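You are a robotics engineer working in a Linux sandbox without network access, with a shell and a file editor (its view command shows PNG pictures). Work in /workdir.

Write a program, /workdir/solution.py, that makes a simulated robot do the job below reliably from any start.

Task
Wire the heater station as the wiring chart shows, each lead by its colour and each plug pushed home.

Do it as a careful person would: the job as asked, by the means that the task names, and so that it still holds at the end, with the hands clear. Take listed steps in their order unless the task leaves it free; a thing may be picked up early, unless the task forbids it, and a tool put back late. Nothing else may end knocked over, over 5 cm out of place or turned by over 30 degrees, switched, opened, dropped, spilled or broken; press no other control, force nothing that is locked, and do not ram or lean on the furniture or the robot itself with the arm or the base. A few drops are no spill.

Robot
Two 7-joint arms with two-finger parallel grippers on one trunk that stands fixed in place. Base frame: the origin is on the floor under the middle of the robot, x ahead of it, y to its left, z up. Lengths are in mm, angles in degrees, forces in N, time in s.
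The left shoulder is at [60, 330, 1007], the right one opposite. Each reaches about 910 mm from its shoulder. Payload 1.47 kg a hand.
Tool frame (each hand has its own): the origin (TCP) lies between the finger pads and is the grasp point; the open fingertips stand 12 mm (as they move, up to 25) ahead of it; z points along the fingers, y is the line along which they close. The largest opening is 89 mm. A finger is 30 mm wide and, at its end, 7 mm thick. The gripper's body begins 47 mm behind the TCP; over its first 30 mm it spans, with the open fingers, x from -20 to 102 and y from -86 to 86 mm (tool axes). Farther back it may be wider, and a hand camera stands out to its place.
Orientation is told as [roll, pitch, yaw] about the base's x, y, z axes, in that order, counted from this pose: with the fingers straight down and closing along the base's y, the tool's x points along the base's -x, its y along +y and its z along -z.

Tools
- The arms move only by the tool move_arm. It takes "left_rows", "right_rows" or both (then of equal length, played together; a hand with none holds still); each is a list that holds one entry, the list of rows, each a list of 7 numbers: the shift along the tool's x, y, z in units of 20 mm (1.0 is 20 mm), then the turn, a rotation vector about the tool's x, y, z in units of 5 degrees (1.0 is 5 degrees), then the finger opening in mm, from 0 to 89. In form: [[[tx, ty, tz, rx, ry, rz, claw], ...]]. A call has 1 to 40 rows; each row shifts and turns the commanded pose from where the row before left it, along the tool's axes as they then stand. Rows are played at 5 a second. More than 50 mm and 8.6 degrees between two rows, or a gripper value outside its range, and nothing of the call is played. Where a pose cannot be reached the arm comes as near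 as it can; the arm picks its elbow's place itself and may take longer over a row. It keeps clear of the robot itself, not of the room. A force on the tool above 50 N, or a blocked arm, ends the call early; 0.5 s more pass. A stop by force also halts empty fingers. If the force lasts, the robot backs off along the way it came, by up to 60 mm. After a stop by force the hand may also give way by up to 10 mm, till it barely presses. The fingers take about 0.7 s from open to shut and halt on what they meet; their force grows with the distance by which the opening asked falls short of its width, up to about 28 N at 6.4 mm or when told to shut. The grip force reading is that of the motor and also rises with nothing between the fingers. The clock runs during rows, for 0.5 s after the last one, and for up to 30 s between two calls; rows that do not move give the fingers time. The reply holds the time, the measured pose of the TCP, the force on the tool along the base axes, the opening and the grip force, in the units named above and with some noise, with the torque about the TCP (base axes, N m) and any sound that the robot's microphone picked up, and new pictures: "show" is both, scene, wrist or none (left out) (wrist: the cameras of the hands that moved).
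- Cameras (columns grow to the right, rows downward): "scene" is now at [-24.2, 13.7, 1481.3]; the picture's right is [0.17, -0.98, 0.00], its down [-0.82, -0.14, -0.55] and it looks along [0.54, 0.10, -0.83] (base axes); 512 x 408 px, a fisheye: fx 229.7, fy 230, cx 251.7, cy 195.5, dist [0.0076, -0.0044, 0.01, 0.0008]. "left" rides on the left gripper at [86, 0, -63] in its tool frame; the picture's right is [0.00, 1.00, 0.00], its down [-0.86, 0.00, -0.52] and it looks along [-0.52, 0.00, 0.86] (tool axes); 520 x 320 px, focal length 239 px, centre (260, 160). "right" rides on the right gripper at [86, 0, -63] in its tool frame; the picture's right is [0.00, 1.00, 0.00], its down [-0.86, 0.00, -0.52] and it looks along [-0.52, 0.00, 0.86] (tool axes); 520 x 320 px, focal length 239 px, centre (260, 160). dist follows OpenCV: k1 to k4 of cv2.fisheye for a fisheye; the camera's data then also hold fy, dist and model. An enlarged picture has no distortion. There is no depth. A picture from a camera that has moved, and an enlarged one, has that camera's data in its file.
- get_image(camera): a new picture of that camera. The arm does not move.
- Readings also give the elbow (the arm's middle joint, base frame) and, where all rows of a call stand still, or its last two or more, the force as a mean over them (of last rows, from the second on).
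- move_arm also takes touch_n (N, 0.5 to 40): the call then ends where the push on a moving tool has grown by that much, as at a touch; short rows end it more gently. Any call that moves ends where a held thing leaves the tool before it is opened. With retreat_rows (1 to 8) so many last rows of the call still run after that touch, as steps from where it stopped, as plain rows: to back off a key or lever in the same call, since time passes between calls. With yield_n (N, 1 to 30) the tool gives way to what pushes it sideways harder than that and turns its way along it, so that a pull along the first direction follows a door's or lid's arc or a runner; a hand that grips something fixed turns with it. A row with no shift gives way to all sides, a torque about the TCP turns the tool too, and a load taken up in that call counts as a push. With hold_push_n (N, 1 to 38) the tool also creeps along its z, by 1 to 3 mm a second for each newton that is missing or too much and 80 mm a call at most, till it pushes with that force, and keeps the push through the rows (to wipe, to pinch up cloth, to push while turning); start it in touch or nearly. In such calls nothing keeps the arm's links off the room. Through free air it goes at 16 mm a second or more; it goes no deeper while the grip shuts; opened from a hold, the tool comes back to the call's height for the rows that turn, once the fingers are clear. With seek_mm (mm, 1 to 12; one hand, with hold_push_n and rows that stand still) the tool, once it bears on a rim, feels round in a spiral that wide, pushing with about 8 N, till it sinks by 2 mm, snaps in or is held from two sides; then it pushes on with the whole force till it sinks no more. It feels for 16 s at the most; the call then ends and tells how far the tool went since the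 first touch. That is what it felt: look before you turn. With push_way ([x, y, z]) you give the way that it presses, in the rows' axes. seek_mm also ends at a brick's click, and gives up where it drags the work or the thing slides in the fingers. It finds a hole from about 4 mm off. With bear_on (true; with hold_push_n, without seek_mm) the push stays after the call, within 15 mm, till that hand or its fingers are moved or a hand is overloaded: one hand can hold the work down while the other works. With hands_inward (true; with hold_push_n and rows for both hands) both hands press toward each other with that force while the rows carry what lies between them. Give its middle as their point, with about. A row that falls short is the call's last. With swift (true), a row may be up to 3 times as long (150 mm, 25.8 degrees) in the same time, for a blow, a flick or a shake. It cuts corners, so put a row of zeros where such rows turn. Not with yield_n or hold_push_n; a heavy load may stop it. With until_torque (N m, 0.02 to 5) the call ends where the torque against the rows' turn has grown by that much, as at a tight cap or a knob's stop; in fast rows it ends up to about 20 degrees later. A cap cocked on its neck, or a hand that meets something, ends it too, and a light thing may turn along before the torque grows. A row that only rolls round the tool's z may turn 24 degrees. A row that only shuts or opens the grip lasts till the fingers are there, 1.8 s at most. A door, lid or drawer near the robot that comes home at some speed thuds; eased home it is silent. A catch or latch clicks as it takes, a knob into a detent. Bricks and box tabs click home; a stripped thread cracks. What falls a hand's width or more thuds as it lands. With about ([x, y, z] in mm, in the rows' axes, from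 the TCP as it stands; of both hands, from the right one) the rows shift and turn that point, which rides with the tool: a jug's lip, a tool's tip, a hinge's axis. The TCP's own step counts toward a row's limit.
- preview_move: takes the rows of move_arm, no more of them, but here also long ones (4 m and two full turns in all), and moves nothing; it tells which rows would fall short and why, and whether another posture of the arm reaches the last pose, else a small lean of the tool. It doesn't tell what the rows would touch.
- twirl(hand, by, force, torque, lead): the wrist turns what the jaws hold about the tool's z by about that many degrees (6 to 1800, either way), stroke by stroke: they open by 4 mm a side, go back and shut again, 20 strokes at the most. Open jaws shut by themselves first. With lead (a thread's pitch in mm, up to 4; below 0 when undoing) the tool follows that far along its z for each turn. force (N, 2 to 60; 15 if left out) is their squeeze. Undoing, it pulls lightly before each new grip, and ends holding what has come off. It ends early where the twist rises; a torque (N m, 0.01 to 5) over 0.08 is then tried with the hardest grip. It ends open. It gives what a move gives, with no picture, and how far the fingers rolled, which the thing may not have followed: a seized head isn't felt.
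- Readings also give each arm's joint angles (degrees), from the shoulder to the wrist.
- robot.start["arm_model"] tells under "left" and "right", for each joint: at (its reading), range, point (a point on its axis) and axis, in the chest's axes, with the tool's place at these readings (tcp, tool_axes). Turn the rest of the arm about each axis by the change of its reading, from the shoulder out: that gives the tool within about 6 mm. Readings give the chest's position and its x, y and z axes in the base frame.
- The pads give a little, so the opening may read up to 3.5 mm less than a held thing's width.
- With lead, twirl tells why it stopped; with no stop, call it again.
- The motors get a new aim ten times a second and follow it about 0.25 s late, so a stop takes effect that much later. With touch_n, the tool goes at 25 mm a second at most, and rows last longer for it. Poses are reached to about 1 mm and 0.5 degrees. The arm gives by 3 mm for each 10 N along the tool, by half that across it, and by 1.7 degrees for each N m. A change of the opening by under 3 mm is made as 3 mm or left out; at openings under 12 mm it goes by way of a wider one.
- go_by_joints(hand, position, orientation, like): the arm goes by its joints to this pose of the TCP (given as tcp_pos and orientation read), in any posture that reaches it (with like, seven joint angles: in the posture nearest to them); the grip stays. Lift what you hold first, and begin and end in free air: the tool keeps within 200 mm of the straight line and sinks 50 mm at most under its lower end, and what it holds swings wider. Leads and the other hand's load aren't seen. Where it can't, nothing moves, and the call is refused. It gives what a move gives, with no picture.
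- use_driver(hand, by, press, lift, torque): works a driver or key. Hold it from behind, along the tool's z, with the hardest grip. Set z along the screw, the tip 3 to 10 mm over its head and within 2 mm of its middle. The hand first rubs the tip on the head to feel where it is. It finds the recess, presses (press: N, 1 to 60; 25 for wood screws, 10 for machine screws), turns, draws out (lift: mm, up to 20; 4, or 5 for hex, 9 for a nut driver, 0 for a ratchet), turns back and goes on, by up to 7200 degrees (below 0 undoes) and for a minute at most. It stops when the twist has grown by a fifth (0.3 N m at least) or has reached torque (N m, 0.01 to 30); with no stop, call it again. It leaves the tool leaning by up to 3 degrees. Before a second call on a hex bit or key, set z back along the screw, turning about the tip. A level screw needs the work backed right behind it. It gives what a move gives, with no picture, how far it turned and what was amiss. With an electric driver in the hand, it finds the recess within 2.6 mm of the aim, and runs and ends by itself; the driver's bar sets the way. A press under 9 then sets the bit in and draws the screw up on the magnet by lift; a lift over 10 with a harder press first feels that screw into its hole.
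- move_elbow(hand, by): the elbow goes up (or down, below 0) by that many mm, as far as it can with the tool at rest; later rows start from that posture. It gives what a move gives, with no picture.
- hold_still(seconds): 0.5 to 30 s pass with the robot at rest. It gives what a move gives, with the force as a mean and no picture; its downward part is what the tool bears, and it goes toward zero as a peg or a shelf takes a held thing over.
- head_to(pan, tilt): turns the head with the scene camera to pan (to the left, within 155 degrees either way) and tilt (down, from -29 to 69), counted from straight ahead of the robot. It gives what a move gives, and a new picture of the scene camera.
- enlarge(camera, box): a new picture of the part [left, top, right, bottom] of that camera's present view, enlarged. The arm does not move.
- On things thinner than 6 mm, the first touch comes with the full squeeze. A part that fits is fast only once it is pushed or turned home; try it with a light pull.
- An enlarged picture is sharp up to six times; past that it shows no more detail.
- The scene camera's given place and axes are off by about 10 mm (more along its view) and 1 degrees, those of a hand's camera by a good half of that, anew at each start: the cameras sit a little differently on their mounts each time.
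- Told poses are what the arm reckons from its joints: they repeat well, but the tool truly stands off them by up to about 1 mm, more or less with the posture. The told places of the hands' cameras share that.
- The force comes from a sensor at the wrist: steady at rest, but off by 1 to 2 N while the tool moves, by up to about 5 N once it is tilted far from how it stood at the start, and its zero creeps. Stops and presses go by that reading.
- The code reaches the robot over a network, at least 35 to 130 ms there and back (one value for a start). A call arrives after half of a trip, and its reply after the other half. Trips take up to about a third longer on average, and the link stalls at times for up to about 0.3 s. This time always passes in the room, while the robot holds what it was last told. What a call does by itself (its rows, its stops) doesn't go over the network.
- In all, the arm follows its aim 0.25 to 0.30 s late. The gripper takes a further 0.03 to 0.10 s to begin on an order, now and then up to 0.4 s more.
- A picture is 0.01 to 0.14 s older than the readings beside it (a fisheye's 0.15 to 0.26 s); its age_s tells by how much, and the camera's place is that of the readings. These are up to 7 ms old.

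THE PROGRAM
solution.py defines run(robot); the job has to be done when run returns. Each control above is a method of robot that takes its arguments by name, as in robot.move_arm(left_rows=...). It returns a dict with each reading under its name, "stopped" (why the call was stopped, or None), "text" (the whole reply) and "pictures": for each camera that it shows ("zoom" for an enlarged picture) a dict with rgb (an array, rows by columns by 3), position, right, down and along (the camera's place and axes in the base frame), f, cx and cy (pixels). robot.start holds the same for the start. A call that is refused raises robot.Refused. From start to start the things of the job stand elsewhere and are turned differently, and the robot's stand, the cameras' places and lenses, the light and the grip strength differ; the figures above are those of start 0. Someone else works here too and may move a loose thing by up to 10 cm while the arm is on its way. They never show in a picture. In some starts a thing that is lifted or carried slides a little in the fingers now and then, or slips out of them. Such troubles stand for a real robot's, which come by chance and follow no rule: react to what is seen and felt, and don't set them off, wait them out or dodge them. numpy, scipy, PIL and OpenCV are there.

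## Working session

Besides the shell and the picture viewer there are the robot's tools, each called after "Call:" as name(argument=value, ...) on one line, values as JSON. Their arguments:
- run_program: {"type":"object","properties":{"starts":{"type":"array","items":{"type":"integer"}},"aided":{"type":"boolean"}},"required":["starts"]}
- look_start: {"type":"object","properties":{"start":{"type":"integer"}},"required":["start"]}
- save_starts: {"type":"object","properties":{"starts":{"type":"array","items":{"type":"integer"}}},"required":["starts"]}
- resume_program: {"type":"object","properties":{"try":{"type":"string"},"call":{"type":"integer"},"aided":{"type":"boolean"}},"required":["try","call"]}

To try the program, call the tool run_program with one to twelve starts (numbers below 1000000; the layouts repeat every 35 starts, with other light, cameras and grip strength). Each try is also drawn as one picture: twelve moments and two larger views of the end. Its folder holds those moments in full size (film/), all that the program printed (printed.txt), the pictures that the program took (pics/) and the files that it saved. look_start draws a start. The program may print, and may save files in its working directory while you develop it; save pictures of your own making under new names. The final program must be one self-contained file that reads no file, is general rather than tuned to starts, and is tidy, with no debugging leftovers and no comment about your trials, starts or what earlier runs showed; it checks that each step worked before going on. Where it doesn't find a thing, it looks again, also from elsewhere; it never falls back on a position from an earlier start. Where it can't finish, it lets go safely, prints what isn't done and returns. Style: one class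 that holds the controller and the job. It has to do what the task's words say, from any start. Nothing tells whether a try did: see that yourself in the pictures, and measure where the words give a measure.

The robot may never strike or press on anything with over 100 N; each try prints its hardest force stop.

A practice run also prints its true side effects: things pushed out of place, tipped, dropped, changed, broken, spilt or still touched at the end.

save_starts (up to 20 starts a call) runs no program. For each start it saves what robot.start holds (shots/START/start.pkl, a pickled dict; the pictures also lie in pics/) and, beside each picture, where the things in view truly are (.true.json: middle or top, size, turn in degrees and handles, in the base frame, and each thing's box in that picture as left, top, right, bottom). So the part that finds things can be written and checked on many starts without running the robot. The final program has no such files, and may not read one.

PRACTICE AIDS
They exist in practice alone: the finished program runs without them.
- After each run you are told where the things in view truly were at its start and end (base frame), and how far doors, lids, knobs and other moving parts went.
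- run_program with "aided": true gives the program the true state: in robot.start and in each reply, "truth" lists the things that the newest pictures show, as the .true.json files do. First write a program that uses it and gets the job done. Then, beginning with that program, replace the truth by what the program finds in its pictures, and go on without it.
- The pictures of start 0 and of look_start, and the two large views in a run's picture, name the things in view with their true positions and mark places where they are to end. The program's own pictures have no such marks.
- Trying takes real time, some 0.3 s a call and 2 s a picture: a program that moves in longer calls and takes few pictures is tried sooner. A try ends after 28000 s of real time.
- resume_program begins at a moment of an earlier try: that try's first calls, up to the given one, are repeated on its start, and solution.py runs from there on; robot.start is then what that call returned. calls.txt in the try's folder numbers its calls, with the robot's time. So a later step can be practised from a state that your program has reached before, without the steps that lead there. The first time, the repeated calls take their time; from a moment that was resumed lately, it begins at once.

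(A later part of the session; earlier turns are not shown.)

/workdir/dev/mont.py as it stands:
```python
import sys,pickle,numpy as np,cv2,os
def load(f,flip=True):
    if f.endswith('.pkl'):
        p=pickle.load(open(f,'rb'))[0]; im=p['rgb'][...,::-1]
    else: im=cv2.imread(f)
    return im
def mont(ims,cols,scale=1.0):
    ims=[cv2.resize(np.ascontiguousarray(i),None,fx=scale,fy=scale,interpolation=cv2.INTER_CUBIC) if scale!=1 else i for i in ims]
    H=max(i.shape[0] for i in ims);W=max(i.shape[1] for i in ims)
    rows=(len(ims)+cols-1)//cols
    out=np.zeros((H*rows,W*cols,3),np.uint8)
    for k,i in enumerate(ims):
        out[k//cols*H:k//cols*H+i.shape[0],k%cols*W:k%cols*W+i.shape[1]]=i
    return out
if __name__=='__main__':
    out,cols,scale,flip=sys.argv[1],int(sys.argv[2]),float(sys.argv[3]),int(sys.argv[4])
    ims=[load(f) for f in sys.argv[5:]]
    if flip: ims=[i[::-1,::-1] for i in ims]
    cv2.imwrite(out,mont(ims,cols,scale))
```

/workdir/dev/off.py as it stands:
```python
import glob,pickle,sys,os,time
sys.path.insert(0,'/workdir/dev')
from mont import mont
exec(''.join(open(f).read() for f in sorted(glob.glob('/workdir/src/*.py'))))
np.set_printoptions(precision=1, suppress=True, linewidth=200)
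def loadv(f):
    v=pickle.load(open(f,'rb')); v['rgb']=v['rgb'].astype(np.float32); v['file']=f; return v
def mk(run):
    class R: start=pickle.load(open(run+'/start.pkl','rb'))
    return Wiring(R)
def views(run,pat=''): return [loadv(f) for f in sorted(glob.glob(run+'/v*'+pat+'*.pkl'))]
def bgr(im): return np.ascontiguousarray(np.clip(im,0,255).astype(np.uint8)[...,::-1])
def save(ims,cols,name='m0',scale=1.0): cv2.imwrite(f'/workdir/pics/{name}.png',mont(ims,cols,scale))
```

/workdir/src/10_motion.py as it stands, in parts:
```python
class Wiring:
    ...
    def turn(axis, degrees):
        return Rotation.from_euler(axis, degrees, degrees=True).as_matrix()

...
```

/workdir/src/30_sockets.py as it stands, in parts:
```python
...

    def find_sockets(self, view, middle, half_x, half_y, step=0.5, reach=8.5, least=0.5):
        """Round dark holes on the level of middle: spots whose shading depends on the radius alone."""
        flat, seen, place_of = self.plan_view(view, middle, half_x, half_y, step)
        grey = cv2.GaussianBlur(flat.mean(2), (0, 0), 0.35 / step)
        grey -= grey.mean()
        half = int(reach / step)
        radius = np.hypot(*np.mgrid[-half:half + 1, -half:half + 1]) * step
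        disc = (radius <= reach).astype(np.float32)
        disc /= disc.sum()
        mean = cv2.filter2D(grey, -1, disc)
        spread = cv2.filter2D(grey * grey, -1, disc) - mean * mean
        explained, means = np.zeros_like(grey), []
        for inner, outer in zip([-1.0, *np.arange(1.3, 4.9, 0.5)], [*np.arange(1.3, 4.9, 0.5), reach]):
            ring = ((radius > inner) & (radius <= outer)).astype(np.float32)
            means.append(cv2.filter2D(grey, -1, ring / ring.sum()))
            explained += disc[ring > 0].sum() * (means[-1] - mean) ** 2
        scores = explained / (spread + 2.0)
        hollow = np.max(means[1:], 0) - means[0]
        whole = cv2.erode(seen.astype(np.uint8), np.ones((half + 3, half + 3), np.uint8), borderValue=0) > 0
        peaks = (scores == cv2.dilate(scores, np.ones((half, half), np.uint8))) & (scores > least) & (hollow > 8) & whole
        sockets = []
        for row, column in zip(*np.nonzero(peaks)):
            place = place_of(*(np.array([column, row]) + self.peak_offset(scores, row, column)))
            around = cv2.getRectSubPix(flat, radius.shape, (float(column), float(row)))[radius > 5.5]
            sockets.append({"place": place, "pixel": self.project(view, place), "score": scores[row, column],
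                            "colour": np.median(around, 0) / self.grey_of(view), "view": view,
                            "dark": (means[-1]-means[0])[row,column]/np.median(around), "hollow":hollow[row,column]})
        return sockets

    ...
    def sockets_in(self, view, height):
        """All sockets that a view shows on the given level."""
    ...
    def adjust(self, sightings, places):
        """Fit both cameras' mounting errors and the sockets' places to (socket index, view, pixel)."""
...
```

```bash
cd /workdir && sed -i 's/least=0.5)/least=0.72)/; s/,$/,/' src/30_sockets.py && cat > /tmp/a.py <<'E'
exec(open('/workdir/dev/off.py').read())
OFF={'jar':(0,201.5),'aux':(0,112),'main':(0,72),'power':(0,0),'probe':(0,-38),'coil':(0,-76),'wand':(0,-114),'cin':(-3.5,-192),'out':(82,-192),'win':(0,-320)}
good=[];S={}
for run in sorted(glob.glob('runs/010_*')):
    w=mk(run); V=views(run)
    T={t['name']:t for v in V for t in (v['truth'] or [])}
    c=np.array(T['station controller']['centre']); 
    P={k:c[:2]+[-28,57]+np.array(o) for k,o in OFF.items()}
    for i,v in enumerate(V):
        if i in (0,4): continue
        ss=w.sockets_in(v,791.); S[run,i]=[{k:x for k,x in s.items() if k!='view'} for s in ss]
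        for s in ss:
            k=min(P,key=lambda k:np.linalg.norm(P[k]-s['place'][:2])); d=np.linalg.norm(P[k]-s['place'][:2])
            if d<21: good.append((k,s['colour'],s['colour']*v['grey']))
pickle.dump(S,open('/tmp/S.pkl','wb'))
np.set_printoptions(precision=2)
for k in ('jar','main','aux','power','wand','cin','out','win'):
    g=np.array([x[1] for x in good if x[0]==k]); r=np.array([x[2] for x in good if x[0]==k]); ch=r/r.mean(1,keepdims=True)
    print(k,'rel',np.percentile(g.mean(1),[0,50,100]),'raw',np.percentile(r.mean(1),[0,50,100]),'chroma',ch.min(0),np.median(ch,0),ch.max(0),np.median(r,0))
E
python3 /tmp/a.py
```

```text
jar rel [1.19 1.44 1.51] raw [157.17 172.44 195.46] chroma [1.01 1.   0.88] [1.04 1.02 0.95] [1.11 1.03 0.98] [178.26 174.62 161.79]
main rel [0.72 0.88 0.95] raw [ 87.29 104.6  126.02] chroma [0.95 0.98 0.94] [0.98 1.   1.02] [1.06 1.02 1.05] [102.23 105.28 104.3 ]
aux rel [0.71 0.9  0.96] raw [ 88.25 101.02 122.77] chroma [0.96 0.98 0.94] [0.98 1.   1.02] [1.06 1.02 1.06] [ 99.17 101.39 102.68]
power rel [0.32 0.38 0.44] raw [35.99 45.93 66.26] chroma [0.96 0.94 0.92] [1.   0.99 1.01] [1.11 1.01 1.05] [46.66 45.43 46.2 ]
wand rel [0.29 0.38 0.46] raw [35.34 46.69 65.5 ] chroma [0.96 0.94 0.91] [1.01 0.99 1.  ] [1.1  1.01 1.05] [47.31 45.53 46.4 ]
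cin rel [0.48 0.57 0.66] raw [55.31 72.9  87.94] chroma [1.33 0.91 0.59] [1.39 0.96 0.65] [1.47 0.98 0.69] [101.49  68.4   46.75]
out rel [0.53 0.79 0.92] raw [ 69.33  97.16 111.4 ] chroma [0.54 1.13 1.19] [0.58 1.17 1.24] [0.65 1.21 1.29] [ 55.68 113.85 120.97]
win rel [0.45 0.57 0.68] raw [62.54 76.92 94.02] chroma [0.92 0.7  1.2 ] [0.95 0.74 1.31] [1.04 0.76 1.36] [76.46 56.47 98.35]
```

```bash
cd /workdir && cat > /tmp/c.py <<'E'
exec(open('/workdir/dev/off.py').read())
OFF={'jar':(0,201.5),'aux':(0,112),'main':(0,72),'power':(0,0),'probe':(0,-38),'coil':(0,-76),'wand':(0,-114),'cin':(-3.5,-192),'out':(82,-192),'win':(0,-320)}
S=pickle.load(open('/tmp/S.pkl','rb')); K=list(OFF)
np.set_printoptions(precision=2)
for run in sorted(glob.glob('runs/010_*')):
    w=mk(run); V=views(run)
    T={t['name']:t for v in V for t in (v['truth'] or [])}
    c=np.array(T['station controller']['centre']); 
    P=np.array([[*(c[:2]+[-28,57]+np.array(o)),791] for k,o in OFF.items()])
    sg=[]
    for i,v in enumerate(V):
        for s in S.get((run,i),[]):
            d=np.linalg.norm(P-s['place'],axis=1)
            if d.min()<19: sg.append((int(d.argmin()),v,s['pixel']))
    t0=time.time(); pts,res=w.adjust(sg,P)
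    print(run[-3:],len(sg),'rms %.2f max %.2f'%(np.sqrt((res**2).mean()),res.max()),w.mount_error['left'],w.mount_error['right'],'z %.1f'%pts[0,2],'ctl',pts[3:7].mean(0)-c,'t %.1f'%(time.time()-t0))
    a=np.arctan2(*(pts[3]-pts[6])[:2]); R=w.turn('z',np.degrees(a)); print('    ',np.round(((pts-pts[3])@R.T)[:,:2].T,1).tolist())
E
python3 /tmp/c.py
```

```text
rt1 59 rms 0.34 max 1.11 [ 2.44  3.82 -3.45  0.43 -0.16 -0.26] [-2.25 -6.57 -1.71 -0.51  0.26 -0.66] z 789.7 ctl [-28.1   -0.18  12.7 ] t 0.5
     [[0.3, -0.1, -0.1, 0.0, -0.0, -0.0, 0.0, -4.0, 82.6, -0.6], [201.6, 111.9, 72.3, 0.0, -37.7, -75.5, -113.1, -192.6, -192.7, -320.2]]
t15 34 rms 0.13 max 0.26 [-1.91  0.91 -0.7   0.25 -0.04 -0.11] [ 2.9   0.8  -4.79  1.   -0.33  0.65] z 790.2 ctl [-26.98  -0.89  13.24] t 0.4
     [[-7.5, 0.2, 0.1, 0.0, -0.0, -0.0, -0.0, -4.0, 82.7, -3.2], [158.8, 112.6, 72.6, 0.0, -37.8, -75.6, -113.4, -192.9, -192.9, -316.4]]
rt2 59 rms 0.22 max 0.44 [-6.15  3.35 -2.23 -0.29  0.1  -0.27] [ 4.15  0.1  -8.2   0.42  0.21  0.56] z 791.4 ctl [-28.21  -0.96  14.44] t 0.8
     [[-0.0, -0.0, -0.1, 0.0, 0.0, 0.0, -0.0, -4.1, 82.6, -0.0], [202.0, 112.4, 72.6, 0.0, -37.7, -75.5, -113.3, -192.8, -192.9, -320.7]]
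rt4 59 rms 0.25 max 0.67 [ 6.54 -1.1  -3.09 -0.67 -0.44  0.14] [ 6.49 -6.26 -5.62 -0.37  0.19 -0.35] z 791.0 ctl [-27.28   0.54  13.97] t 0.9
     [[-0.1, 0.1, 0.1, 0.0, -0.0, -0.0, 0.0, -4.0, 83.2, -0.1], [203.7, 113.6, 73.3, 0.0, -38.1, -76.3, -114.4, -194.7, -194.6, -322.7]]
rt5 57 rms 0.30 max 0.88 [ 0.51  1.67 -5.93  0.61  1.05 -0.51] [-4.03 -4.27 -9.16  0.1  -0.33 -0.74] z 789.7 ctl [-28.18  -0.39  12.69] t 0.8
     [[0.2, -0.0, -0.0, 0.0, -0.0, -0.1, 0.0, -3.9, 82.9, -0.1], [202.7, 112.9, 73.0, 0.0, -37.9, -75.9, -113.9, -193.7, -193.7, -321.6]]
rt7 58 rms 0.18 max 0.38 [  0.73 -10.41   2.55  -0.2   -0.58   0.12] [ 1.22 -6.63 -3.49  0.15 -0.52  0.9 ] z 790.9 ctl [-26.3   -0.97  13.93] t 0.8
     [[-0.3, -0.1, -0.0, 0.0, -0.0, -0.0, 0.0, -3.9, 83.1, 0.2], [203.5, 113.3, 73.2, 0.0, -38.2, -76.2, -114.2, -194.3, -194.2, -322.2]]
rt8 58 rms 0.20 max 0.46 [-3.66 -0.62  7.52 -0.11  0.32  0.09] [ 5.98  4.81 -2.03 -0.1  -0.13 -0.18] z 790.4 ctl [-28.15   1.16  13.36] t 0.8
     [[-0.1, -0.0, 0.0, 0.0, -0.0, -0.0, 0.0, -4.0, 83.3, -0.0], [203.6, 113.6, 73.3, 0.0, -38.2, -76.3, -114.4, -194.7, -194.6, -322.7]]
rt9 55 rms 0.24 max 0.56 [-0.    0.41  9.3   0.24  0.84  0.03] [-3.93  0.77  5.15 -0.12  0.14 -0.37] z 790.8 ctl [-29.39  -0.91  13.82] t 1.0
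     [[-0.3, -0.0, -0.0, 0.0, 0.0, 0.0, -0.0, -3.9, 83.2, 0.2], [202.2, 112.6, 72.8, 0.0, -37.9, -75.8, -113.9, -193.9, -193.9, -321.9]]
```

```bash
cd /workdir && cat > /tmp/a.py <<'E'
exec(open('/workdir/dev/off.py').read())
V=views('runs/010_start15')
S=pickle.load(open('/tmp/S.pkl','rb'))
ims=[]
for i,v in enumerate(V[:9]):
    im=bgr(v['rgb'])
    for s in S.get(('runs/010_start15',i),[]): cv2.circle(im,tuple(int(x) for x in s['pixel']),12,(0,255,0),1)
    ims.append(im)
save(ims,3,scale=0.8)
E
python3 /tmp/a.py; python3 - <<'E'
import json,glob,pickle,numpy as np
P=[]
for s in range(35):
    T={}
    for f in glob.glob(f'/workdir/shots/{s}/pics/*.true.json'):
        d=json.load(open(f)); d=d if isinstance(d,list) else d.get('things',d)
        for t in d: T[t['name']]=t
    r=T.get('red lead'); 
    c=r.get('centre') or r.get('middle'); P.append((s,round(c[0]-576),round(c[1]-127)))
print(P)
E
```

```text
[(0, 0, 0), (1, 12, 39), (2, 0, 40), (3, -5, -15), (4, -50, -5), (5, -45, -31), (6, -4, 104), (7, -1, 84), (8, 53, -33), (9, 1, 170), (10, -2, 96), (11, 8, 92), (12, -4, 85), (13, -4, 80), (14, -7, 168), (15, -93, -56), (16, -3, 103), (17, 10, 82), (18, -7, 82), (19, -1, 72), (20, 11, 154), (21, -3, 99), (22, 3, 92), (23, 2, 56), (24, 5, 53), (25, 0, 129), (26, 13, 104), (27, -3, 57), (28, 6, 18), (29, 9, 89), (30, 51, 120), (31, 6, 68), (32, 6, 68), (33, 6, 68), (34, 6, 68)]
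```

View /workdir/pics/m0.png

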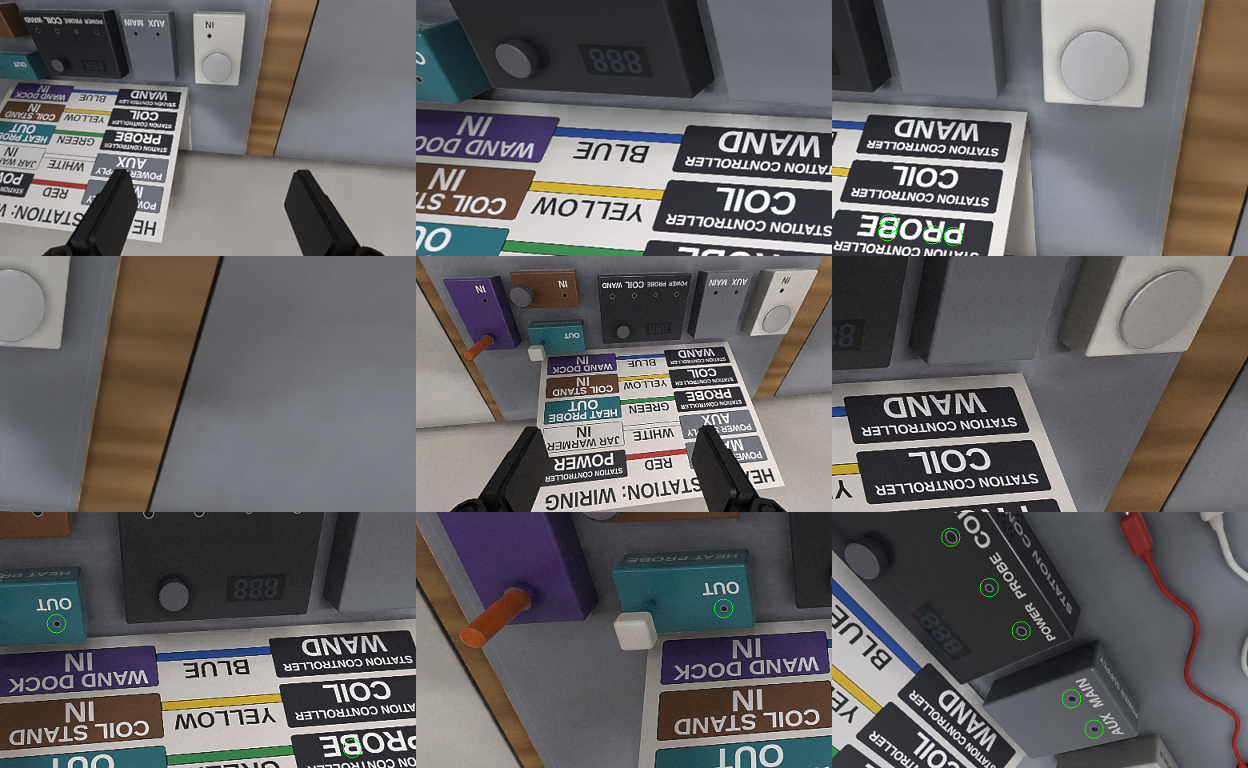

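```bash
cd /workdir && cat > /tmp/c2.py <<'E'
exec(open('/workdir/dev/off.py').read())
OFF={'jar':(0,201.5),'aux':(0,112),'main':(0,72),'power':(0,0),'probe':(0,-38),'coil':(0,-76),'wand':(0,-114),'cin':(-3.5,-192),'out':(82,-192),'win':(0,-320)}
S=pickle.load(open('/tmp/S.pkl','rb')); K=list(OFF)
np.set_printoptions(precision=2)
for run in sorted(glob.glob('runs/010_*')):
    w=mk(run); V=views(run)
    T={t['name']:t for v in V for t in (v['truth'] or [])}
    c=np.array(T['station controller']['centre']); 
    P=np.array([[*(c[:2]+[-28,57]+np.array(o)),791] for k,o in OFF.items()])
    sg=[]
    for i,v in enumerate(V):
        for s in S.get((run,i),[]):
            d=np.linalg.norm(P-s['place'],axis=1)
            if d.min()<19: sg.append((int(d.argmin()),v,s['pixel']))
    idx=np.array([s[0] for s in sg]); h=np.array([s[1]['hand']=='right' for s in sg])*1
    tp=np.array([s[1]['told'][0] for s in sg]); tR=np.array([s[1]['told'][1] for s in sg]); uv=np.array([(s[2]-s[1]['centre'])/s[1]['f'] for s in sg])
    out=[]
    for sf in (1e-3,1.0):
        def f(x):
            e=x[:14].reshape(2,7); pts=np.column_stack([x[15:].reshape(-1,2),np.full(10,x[14])])
            loc=np.einsum('ni,nij->nj',pts[idx]-tp,tR)-e[h,:3]
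            loc=Rotation.from_rotvec(np.radians(e[h,3:6])).apply(loc,inverse=True)
            r=loc[:,:2]*(1+e[h,6:7]/100)-uv*loc[:,2:]
            return np.r_[r.ravel(),(e/[4,4,6,.5,.5,.5,sf]*0.3).ravel()]
        r=optimize.least_squares(f,np.r_[np.zeros(14),791,P[:,:2].ravel()],loss='soft_l1',f_scale=.7)
        res=np.hypot(*r.fun[:-14].reshape(-1,2).T); pts=r.x[15:].reshape(-1,2)
        out.append('rms %.2f f %s z %.1f span %.1f'%(np.sqrt((res**2).mean()),r.x[[6,13]],r.x[14],np.linalg.norm(pts[1]-pts[7])))
    print(run[-3:],' | '.join(out))
E
python3 /tmp/c2.py; python3 -c "
import json;print(open('/workdir/shots/3/pics/000_left.json').read()[:600])"
```

```text
rt1 rms 0.32 f [0. 0.] z 789.7 span 304.6 | rms 0.31 f [0.24 0.69] z 789.6 span 304.4
t15 rms 0.13 f [-0. -0.] z 790.3 span 305.6 | rms 0.12 f [-0.26 -0.16] z 790.3 span 305.6
rt2 rms 0.21 f [ 0. -0.] z 791.4 span 305.2 | rms 0.20 f [ 0.62 -0.06] z 791.3 span 305.1
rt4 rms 0.23 f [ 0. -0.] z 791.0 span 308.3 | rms 0.23 f [0.25 0.  ] z 790.9 span 308.3
rt5 rms 0.28 f [-0.  0.] z 789.7 span 306.6 | rms 0.27 f [-0.81  0.12] z 789.8 span 306.7
rt7 rms 0.17 f [-0.  0.] z 790.9 span 307.6 | rms 0.16 f [-0.17  0.35] z 790.9 span 307.7
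rt8 rms 0.19 f [-0.  0.] z 790.4 span 308.3 | rms 0.18 f [-0.42 -0.05] z 790.4 span 308.3
rt9 rms 0.22 f [ 0. -0.] z 790.8 span 306.5 | rms 0.22 f [ 0.1 -0. ] z 790.8 span 306.5
{"position": [295.5, 82.8, 1137.7], "right": [-0.0014, 1.0, 0.0001], "down": [0.8565, 0.0012, 0.516], "along": [0.516, 0.0008, -0.8565], "f": 239.2, "cx": 260.0, "cy": 160.0, "age_s": 0.027}
```

```bash
cd /workdir && ls runs/009_start0 runs/009_start0/pics | head -60 | tr '\n' ' '; cat > /tmp/a.py <<'E'
exec(open('/workdir/dev/off.py').read())
V=views('runs/010_start1'); print([ (t['name']) for t in V[0]['truth']]); print([t for t in V[0]['truth'] if 'red' in t['name']])
ims=[]
for f in sorted(glob.glob('runs/00[6-9]_start0/pics/*zoom*.png'))[:16]: 
    im=cv2.imread(f); cv2.putText(im,f[5:8]+f[-14:],(5,20),0,.6,(0,255,0),2); ims.append(im)
save(ims,4,scale=0.75)
E
python3 /tmp/a.py
```

```text
runs/009_start0: calls.txt film film.png printed.txt solution.py ['red lead', 'red plug', 'red plug', 'white lead', 'white plug', 'white plug', 'green lead', 'green plug', 'yellow lead', 'yellow plug', 'yellow plug', 'blue lead', 'blue plug', 'blue plug', 'coil stand', 'power supply']
[{'name': 'red lead', 'centre': [588.0, 166.0, 754.0], 'corners': [[590.0, 283.0, 757.0], [589.0, 49.0, 757.0], [589.0, 49.0, 757.0], [590.0, 283.0, 757.0]], 'top_z': 757.0}, {'name': 'red plug', 'centre': [590.0, 303.0, 757.0], 'size': [13.0, 13.0, 44.0], 'yaw': 42.0, 'tilt': 90, 'foot_top_z': [751.0, 764.0]}, {'name': 'red plug', 'centre': [589.0, 29.0, 757.0], 'size': [13.0, 13.0, 44.0], 'yaw': 134.0, 'tilt': 90, 'foot_top_z': [751.0, 764.0]}]ls: cannot access 'runs/009_start0/pics': No such file or directory
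```

View /workdir/pics/m0.png

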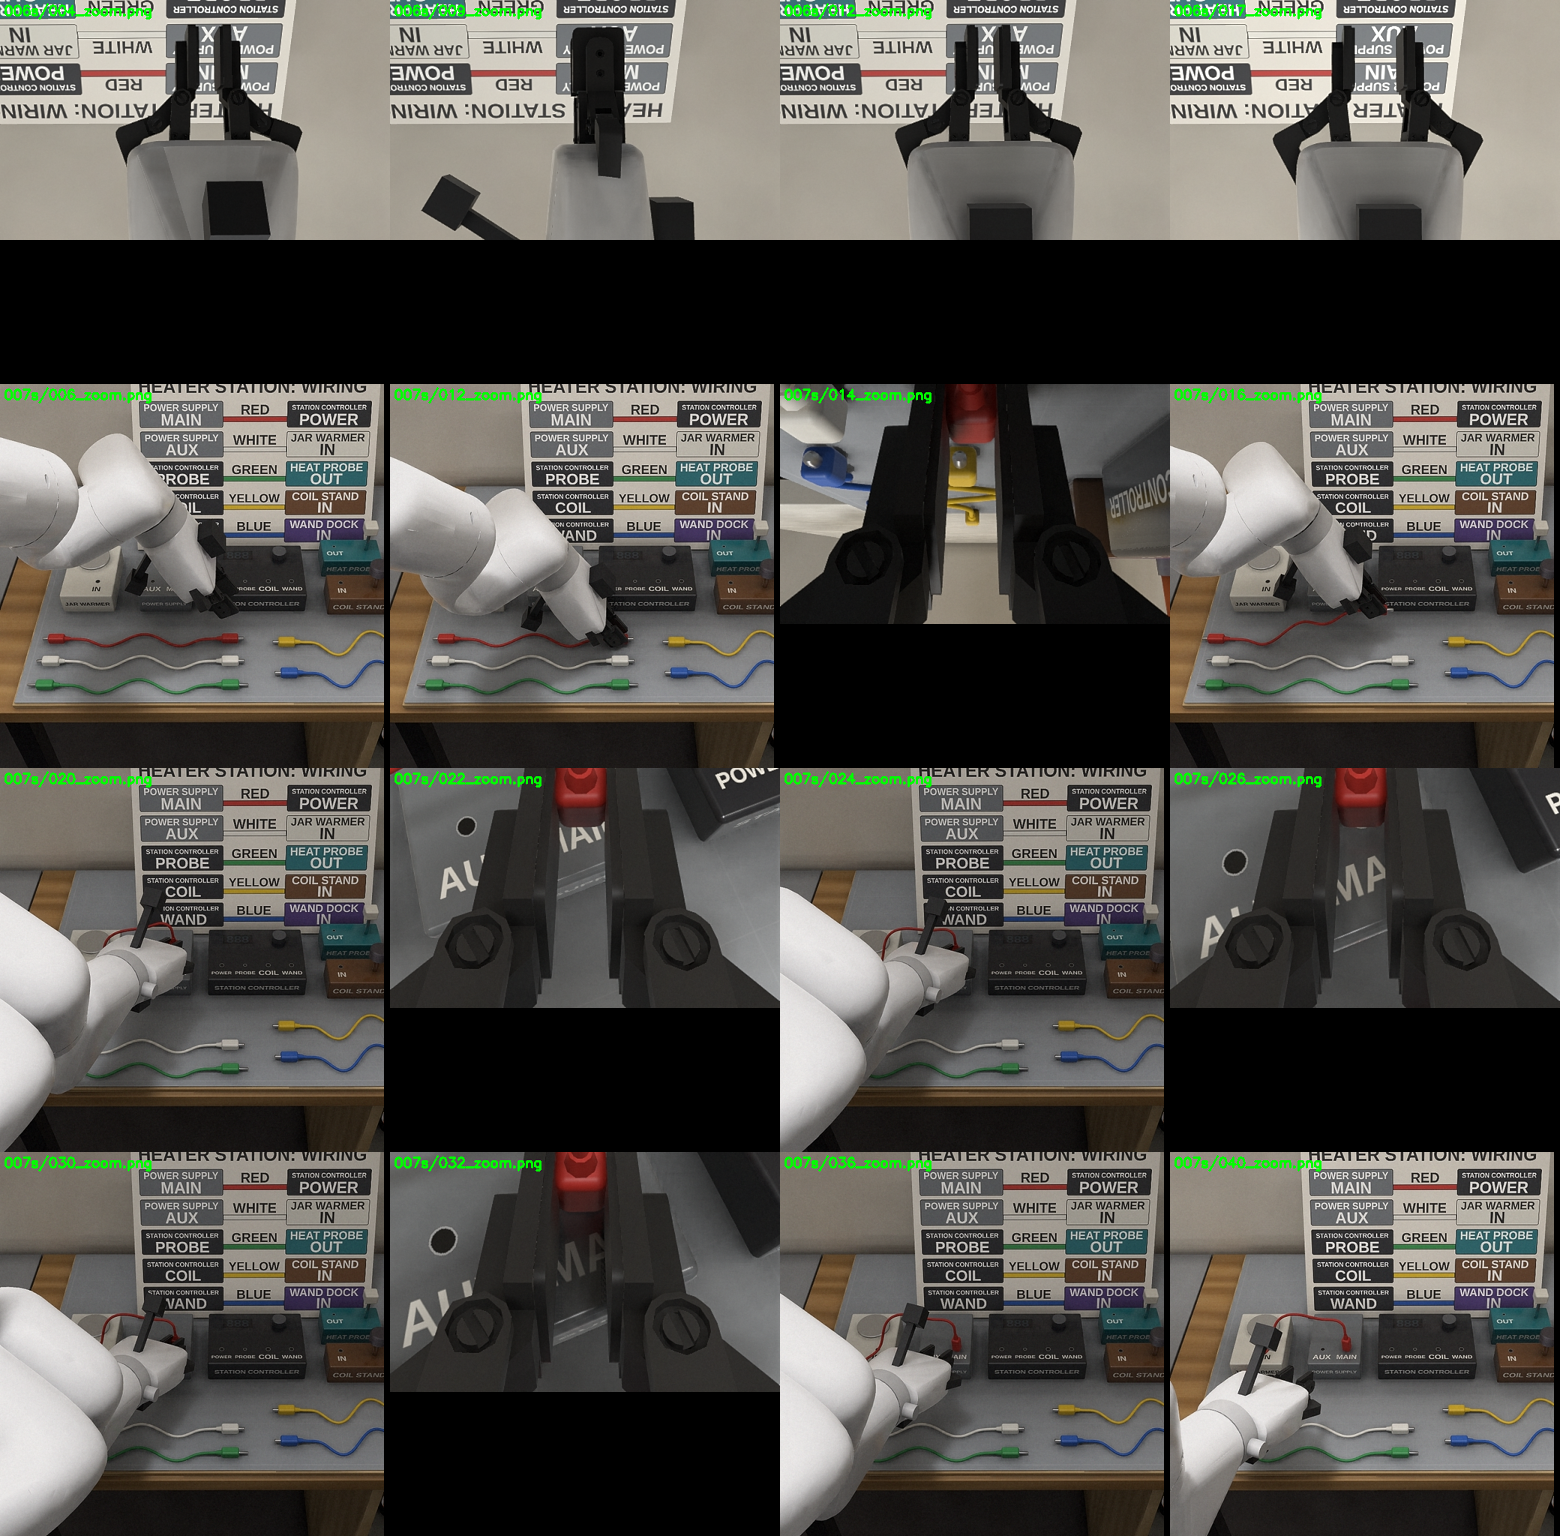

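```bash
cd /workdir && cat dev/e4.py | head -70; cut -c1-260 runs/009_start0/printed.txt | head -60
```

```text
def run(robot):
    b=B(robot); h='left'; b.claw[h]=0
    gp,gR=grip_in_plug(30,'A')
    S=np.array([668.3,77.3,791.]); cmd=list(b.pose(h))
    def sh(r): 
        t=' '.join(l for l in r['text'].split('\n') if l.startswith(('heard','the left tool')))
        return f"{r.get(h+'_tcp_pos')} F{r.get(h+'_wrist_force')} t={r.get('clock')} {(r['stopped'] or '')[28:75]} {t} {[p[1:] for p in plugs(r) if p[0]=='red plug' and p[1][2]>785]}"
    def go(p,R,**kw):
        st=kw.pop('step',20)
        b.last=robot.move_arm(left_rows=[b.rows(h,np.array(p,float),R,0,st,5,start=tuple(cmd))],**kw)
        cmd[:]=b.pose(h) if b.last['stopped'] else (np.array(p,float),R)
        return b.last
    for k,(off,tilt) in enumerate([((0,0),(0,0)),((3.5,0),(0,0)),((0,-3.5),(0,0)),((0,0),(0,8)),((0,0),(6,0)),((-2,0),(0,-10))]):
        Ru=Rot.from_euler('xy',tilt,degrees=True).as_matrix()@upright(-20)
        tip=S+[off[0],off[1],0]
        at=lambda z: tip+[0,0,z]-Ru[:,0]*10+Ru@gp
        go(at(5),Ru@gR); r=robot.hold_still(seconds=0.5); print('---',off,tilt,sh(r))
        r=go(at(-14),Ru@gR,step=1.5,touch_n=3); print('touch',sh(r))
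        way=list(map(float,(Ru@gR).T@[0,0,-1]))
        r=robot.move_arm(left_rows=[[[0,0,0,0,0,0,0]]*5],hold_push_n=25,seek_mm=6,push_way=way); b.last=r; print('seek',sh(r))
        cmd[:]=b.pose(h)
        p,R=b.pose(h)
        for z in ((1,2,3,4,5,6,8,11,18) if k==0 else (18,)):
            r=go(p+[0,0,z],R,step=1 if k==0 else 2); print('  up',z,sh(r))
--- (0, 0) (0, 0) [646.9, 84.4, 832.8] F[1.5, 1.1, -0.9] t=29.7   [([669.0, 77.0, 819.0], 0)]
touch [647.3, 85.0, 825.4] F[2.1, 0.6, -0.6] t=31.7 : the force on the tool changed by as much as w  [([669.0, 77.0, 812.0], 0)]
seek [646.0, 85.5, 815.8] F[1.1, 1.6, 0.6] t=35.8 : it sank and bears again, or is held from two  the left tool went since the first touch: [-1.2, 0.4, -7.5] heard: snap [([668.0, 77.0, 804.0], 3)]
  up 1 [646.0, 85.5, 815.8] F[1.7, 1.2, 0.3] t=36.7   [([668.0, 77.0, 804.0], 3)]
  up 2 [646.0, 85.5, 815.9] F[2.1, 1.1, -2.3] t=37.5   [([668.0, 77.0, 804.0], 3)]
  up 3 [646.1, 85.5, 816.0] F[-0.6, 1.1, -5.0] t=38.3   [([668.0, 77.0, 804.0], 3)]
  up 4 [646.1, 85.6, 816.6] F[0.9, 1.3, -8.4] t=39.2   [([668.0, 78.0, 805.0], 3)]
  up 5 [646.7, 85.6, 818.5] F[1.5, 1.2, -8.4] t=40.0   [([669.0, 77.0, 806.0], 3)]
  up 6 [647.1, 85.4, 819.6] F[1.8, 1.5, -8.6] t=40.9   [([669.0, 77.0, 807.0], 3)]
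  up 8 [647.8, 85.7, 821.3] F[2.3, 2.3, -8.9] t=41.9   [([670.0, 78.0, 809.0], 3)]
  up 11 [647.7, 85.5, 824.2] F[2.1, 1.6, -9.1] t=43.1   [([670.0, 77.0, 812.0], 3)]
  up 18 [647.4, 85.4, 830.8] F[2.4, 1.5, -9.8] t=45.2   [([670.0, 77.0, 819.0], 3)]
--- (3.5, 0) (0, 0) [651.8, 84.5, 829.8] F[0.5, 0.8, -8.4] t=47.1   [([673.0, 77.0, 816.0], 1)]
touch [650.9, 85.1, 819.8] F[1.4, 0.4, -3.7] t=50.4 ): the force on the tool changed by as much as   [([673.0, 77.0, 806.0], 0)]
seek [646.8, 90.6, 817.9] F[-2.2, -2.1, 0.3] t=67.2  the left tool went since the first touch: [-4.3, 5.5, -1.9] [([668.0, 82.0, 805.0], 0)]
  up 18 [648.8, 95.9, 832.4] F[2.3, 1.5, -9.2] t=69.6   [([670.0, 87.0, 819.0], 1)]
--- (0, -3.5) (0, 0) [648.9, 86.7, 829.1] F[1.1, 0.9, -8.3] t=71.5   [([670.0, 79.0, 816.0], 0)]
touch [648.4, 86.7, 819.8] F[0.8, 0.8, -7.3] t=73.8 : the force on the tool changed by as much as w  [([670.0, 79.0, 806.0], 0)]
seek [641.9, 83.8, 818.8] F[4.0, -1.9, -0.8] t=91.1  the left tool went since the first touch: [-6.4, -3.1, -0.9] [([664.0, 76.0, 806.0], 1)]
  up 18 [640.6, 87.8, 832.7] F[2.5, 1.7, -9.4] t=93.5   [([662.0, 80.0, 819.0], 0)]
--- (0, 0) (0, 8) [650.1, 89.0, 833.0] F[1.4, 1.2, -1.0] t=95.6   [([669.0, 81.0, 817.0], 9)]
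touch [651.3, 88.9, 828.9] F[1.3, 1.3, -0.2] t=97.1 : the force on the tool changed by as much as w  [([671.0, 81.0, 813.0], 8)]
seek [642.7, 87.6, 817.1] F[1.6, 1.3, -0.4] t=105.7 : it sank and bears again, or is held from two  the left tool went since the first touch: [-8.7, -1.3, -11.7] heard: snap [([664.0, 79.0, 804.0], 3)]
  up 18 [643.2, 87.5, 833.9] F[2.1, 2.0, -9.2] t=108.1   [([664.0, 79.0, 820.0], 3)]
--- (0, 0) (6, 0) [646.8, 81.0, 832.4] F[0.1, 1.1, -8.4] t=110.2   [([668.0, 74.0, 819.0], 6)]
touch [648.1, 80.8, 826.3] F[1.0, 1.2, 0.3] t=112.9 ): the force on the tool changed by as much as  heard: pop [([669.0, 74.0, 813.0], 6)]
seek [651.3, 84.2, 825.7] F[0.9, 0.9, -0.6] t=129.8  the left tool went since the first touch: [3.4, 3.3, 1.0] [([673.0, 78.0, 812.0], 6)]
  up 18 [651.9, 83.8, 843.7] F[1.1, 1.5, -1.4] t=132.3   [([673.0, 78.0, 830.0], 6)]
--- (-2, 0) (0, -10) [639.0, 84.7, 829.1] F[1.4, 1.2, -1.0] t=134.6   [([662.0, 77.0, 820.0], 9)]
touch [639.2, 84.5, 821.5] F[1.9, 1.2, -0.1] t=136.8 : the force on the tool changed by as much as w  [([662.0, 76.0, 812.0], 9)]
seek [641.5, 85.9, 814.0] F[0.1, 1.6, 1.8] t=150.3 : it sank and bears again, or is held from two  the left tool went since the first touch: [2.5, 1.4, -7.1] [([666.0, 79.0, 810.0], 20)]
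  up 18 [642.0, 85.2, 831.1] F[1.7, 1.0, -1.4] t=152.7   [([667.0, 78.0, 827.0], 19)]
```

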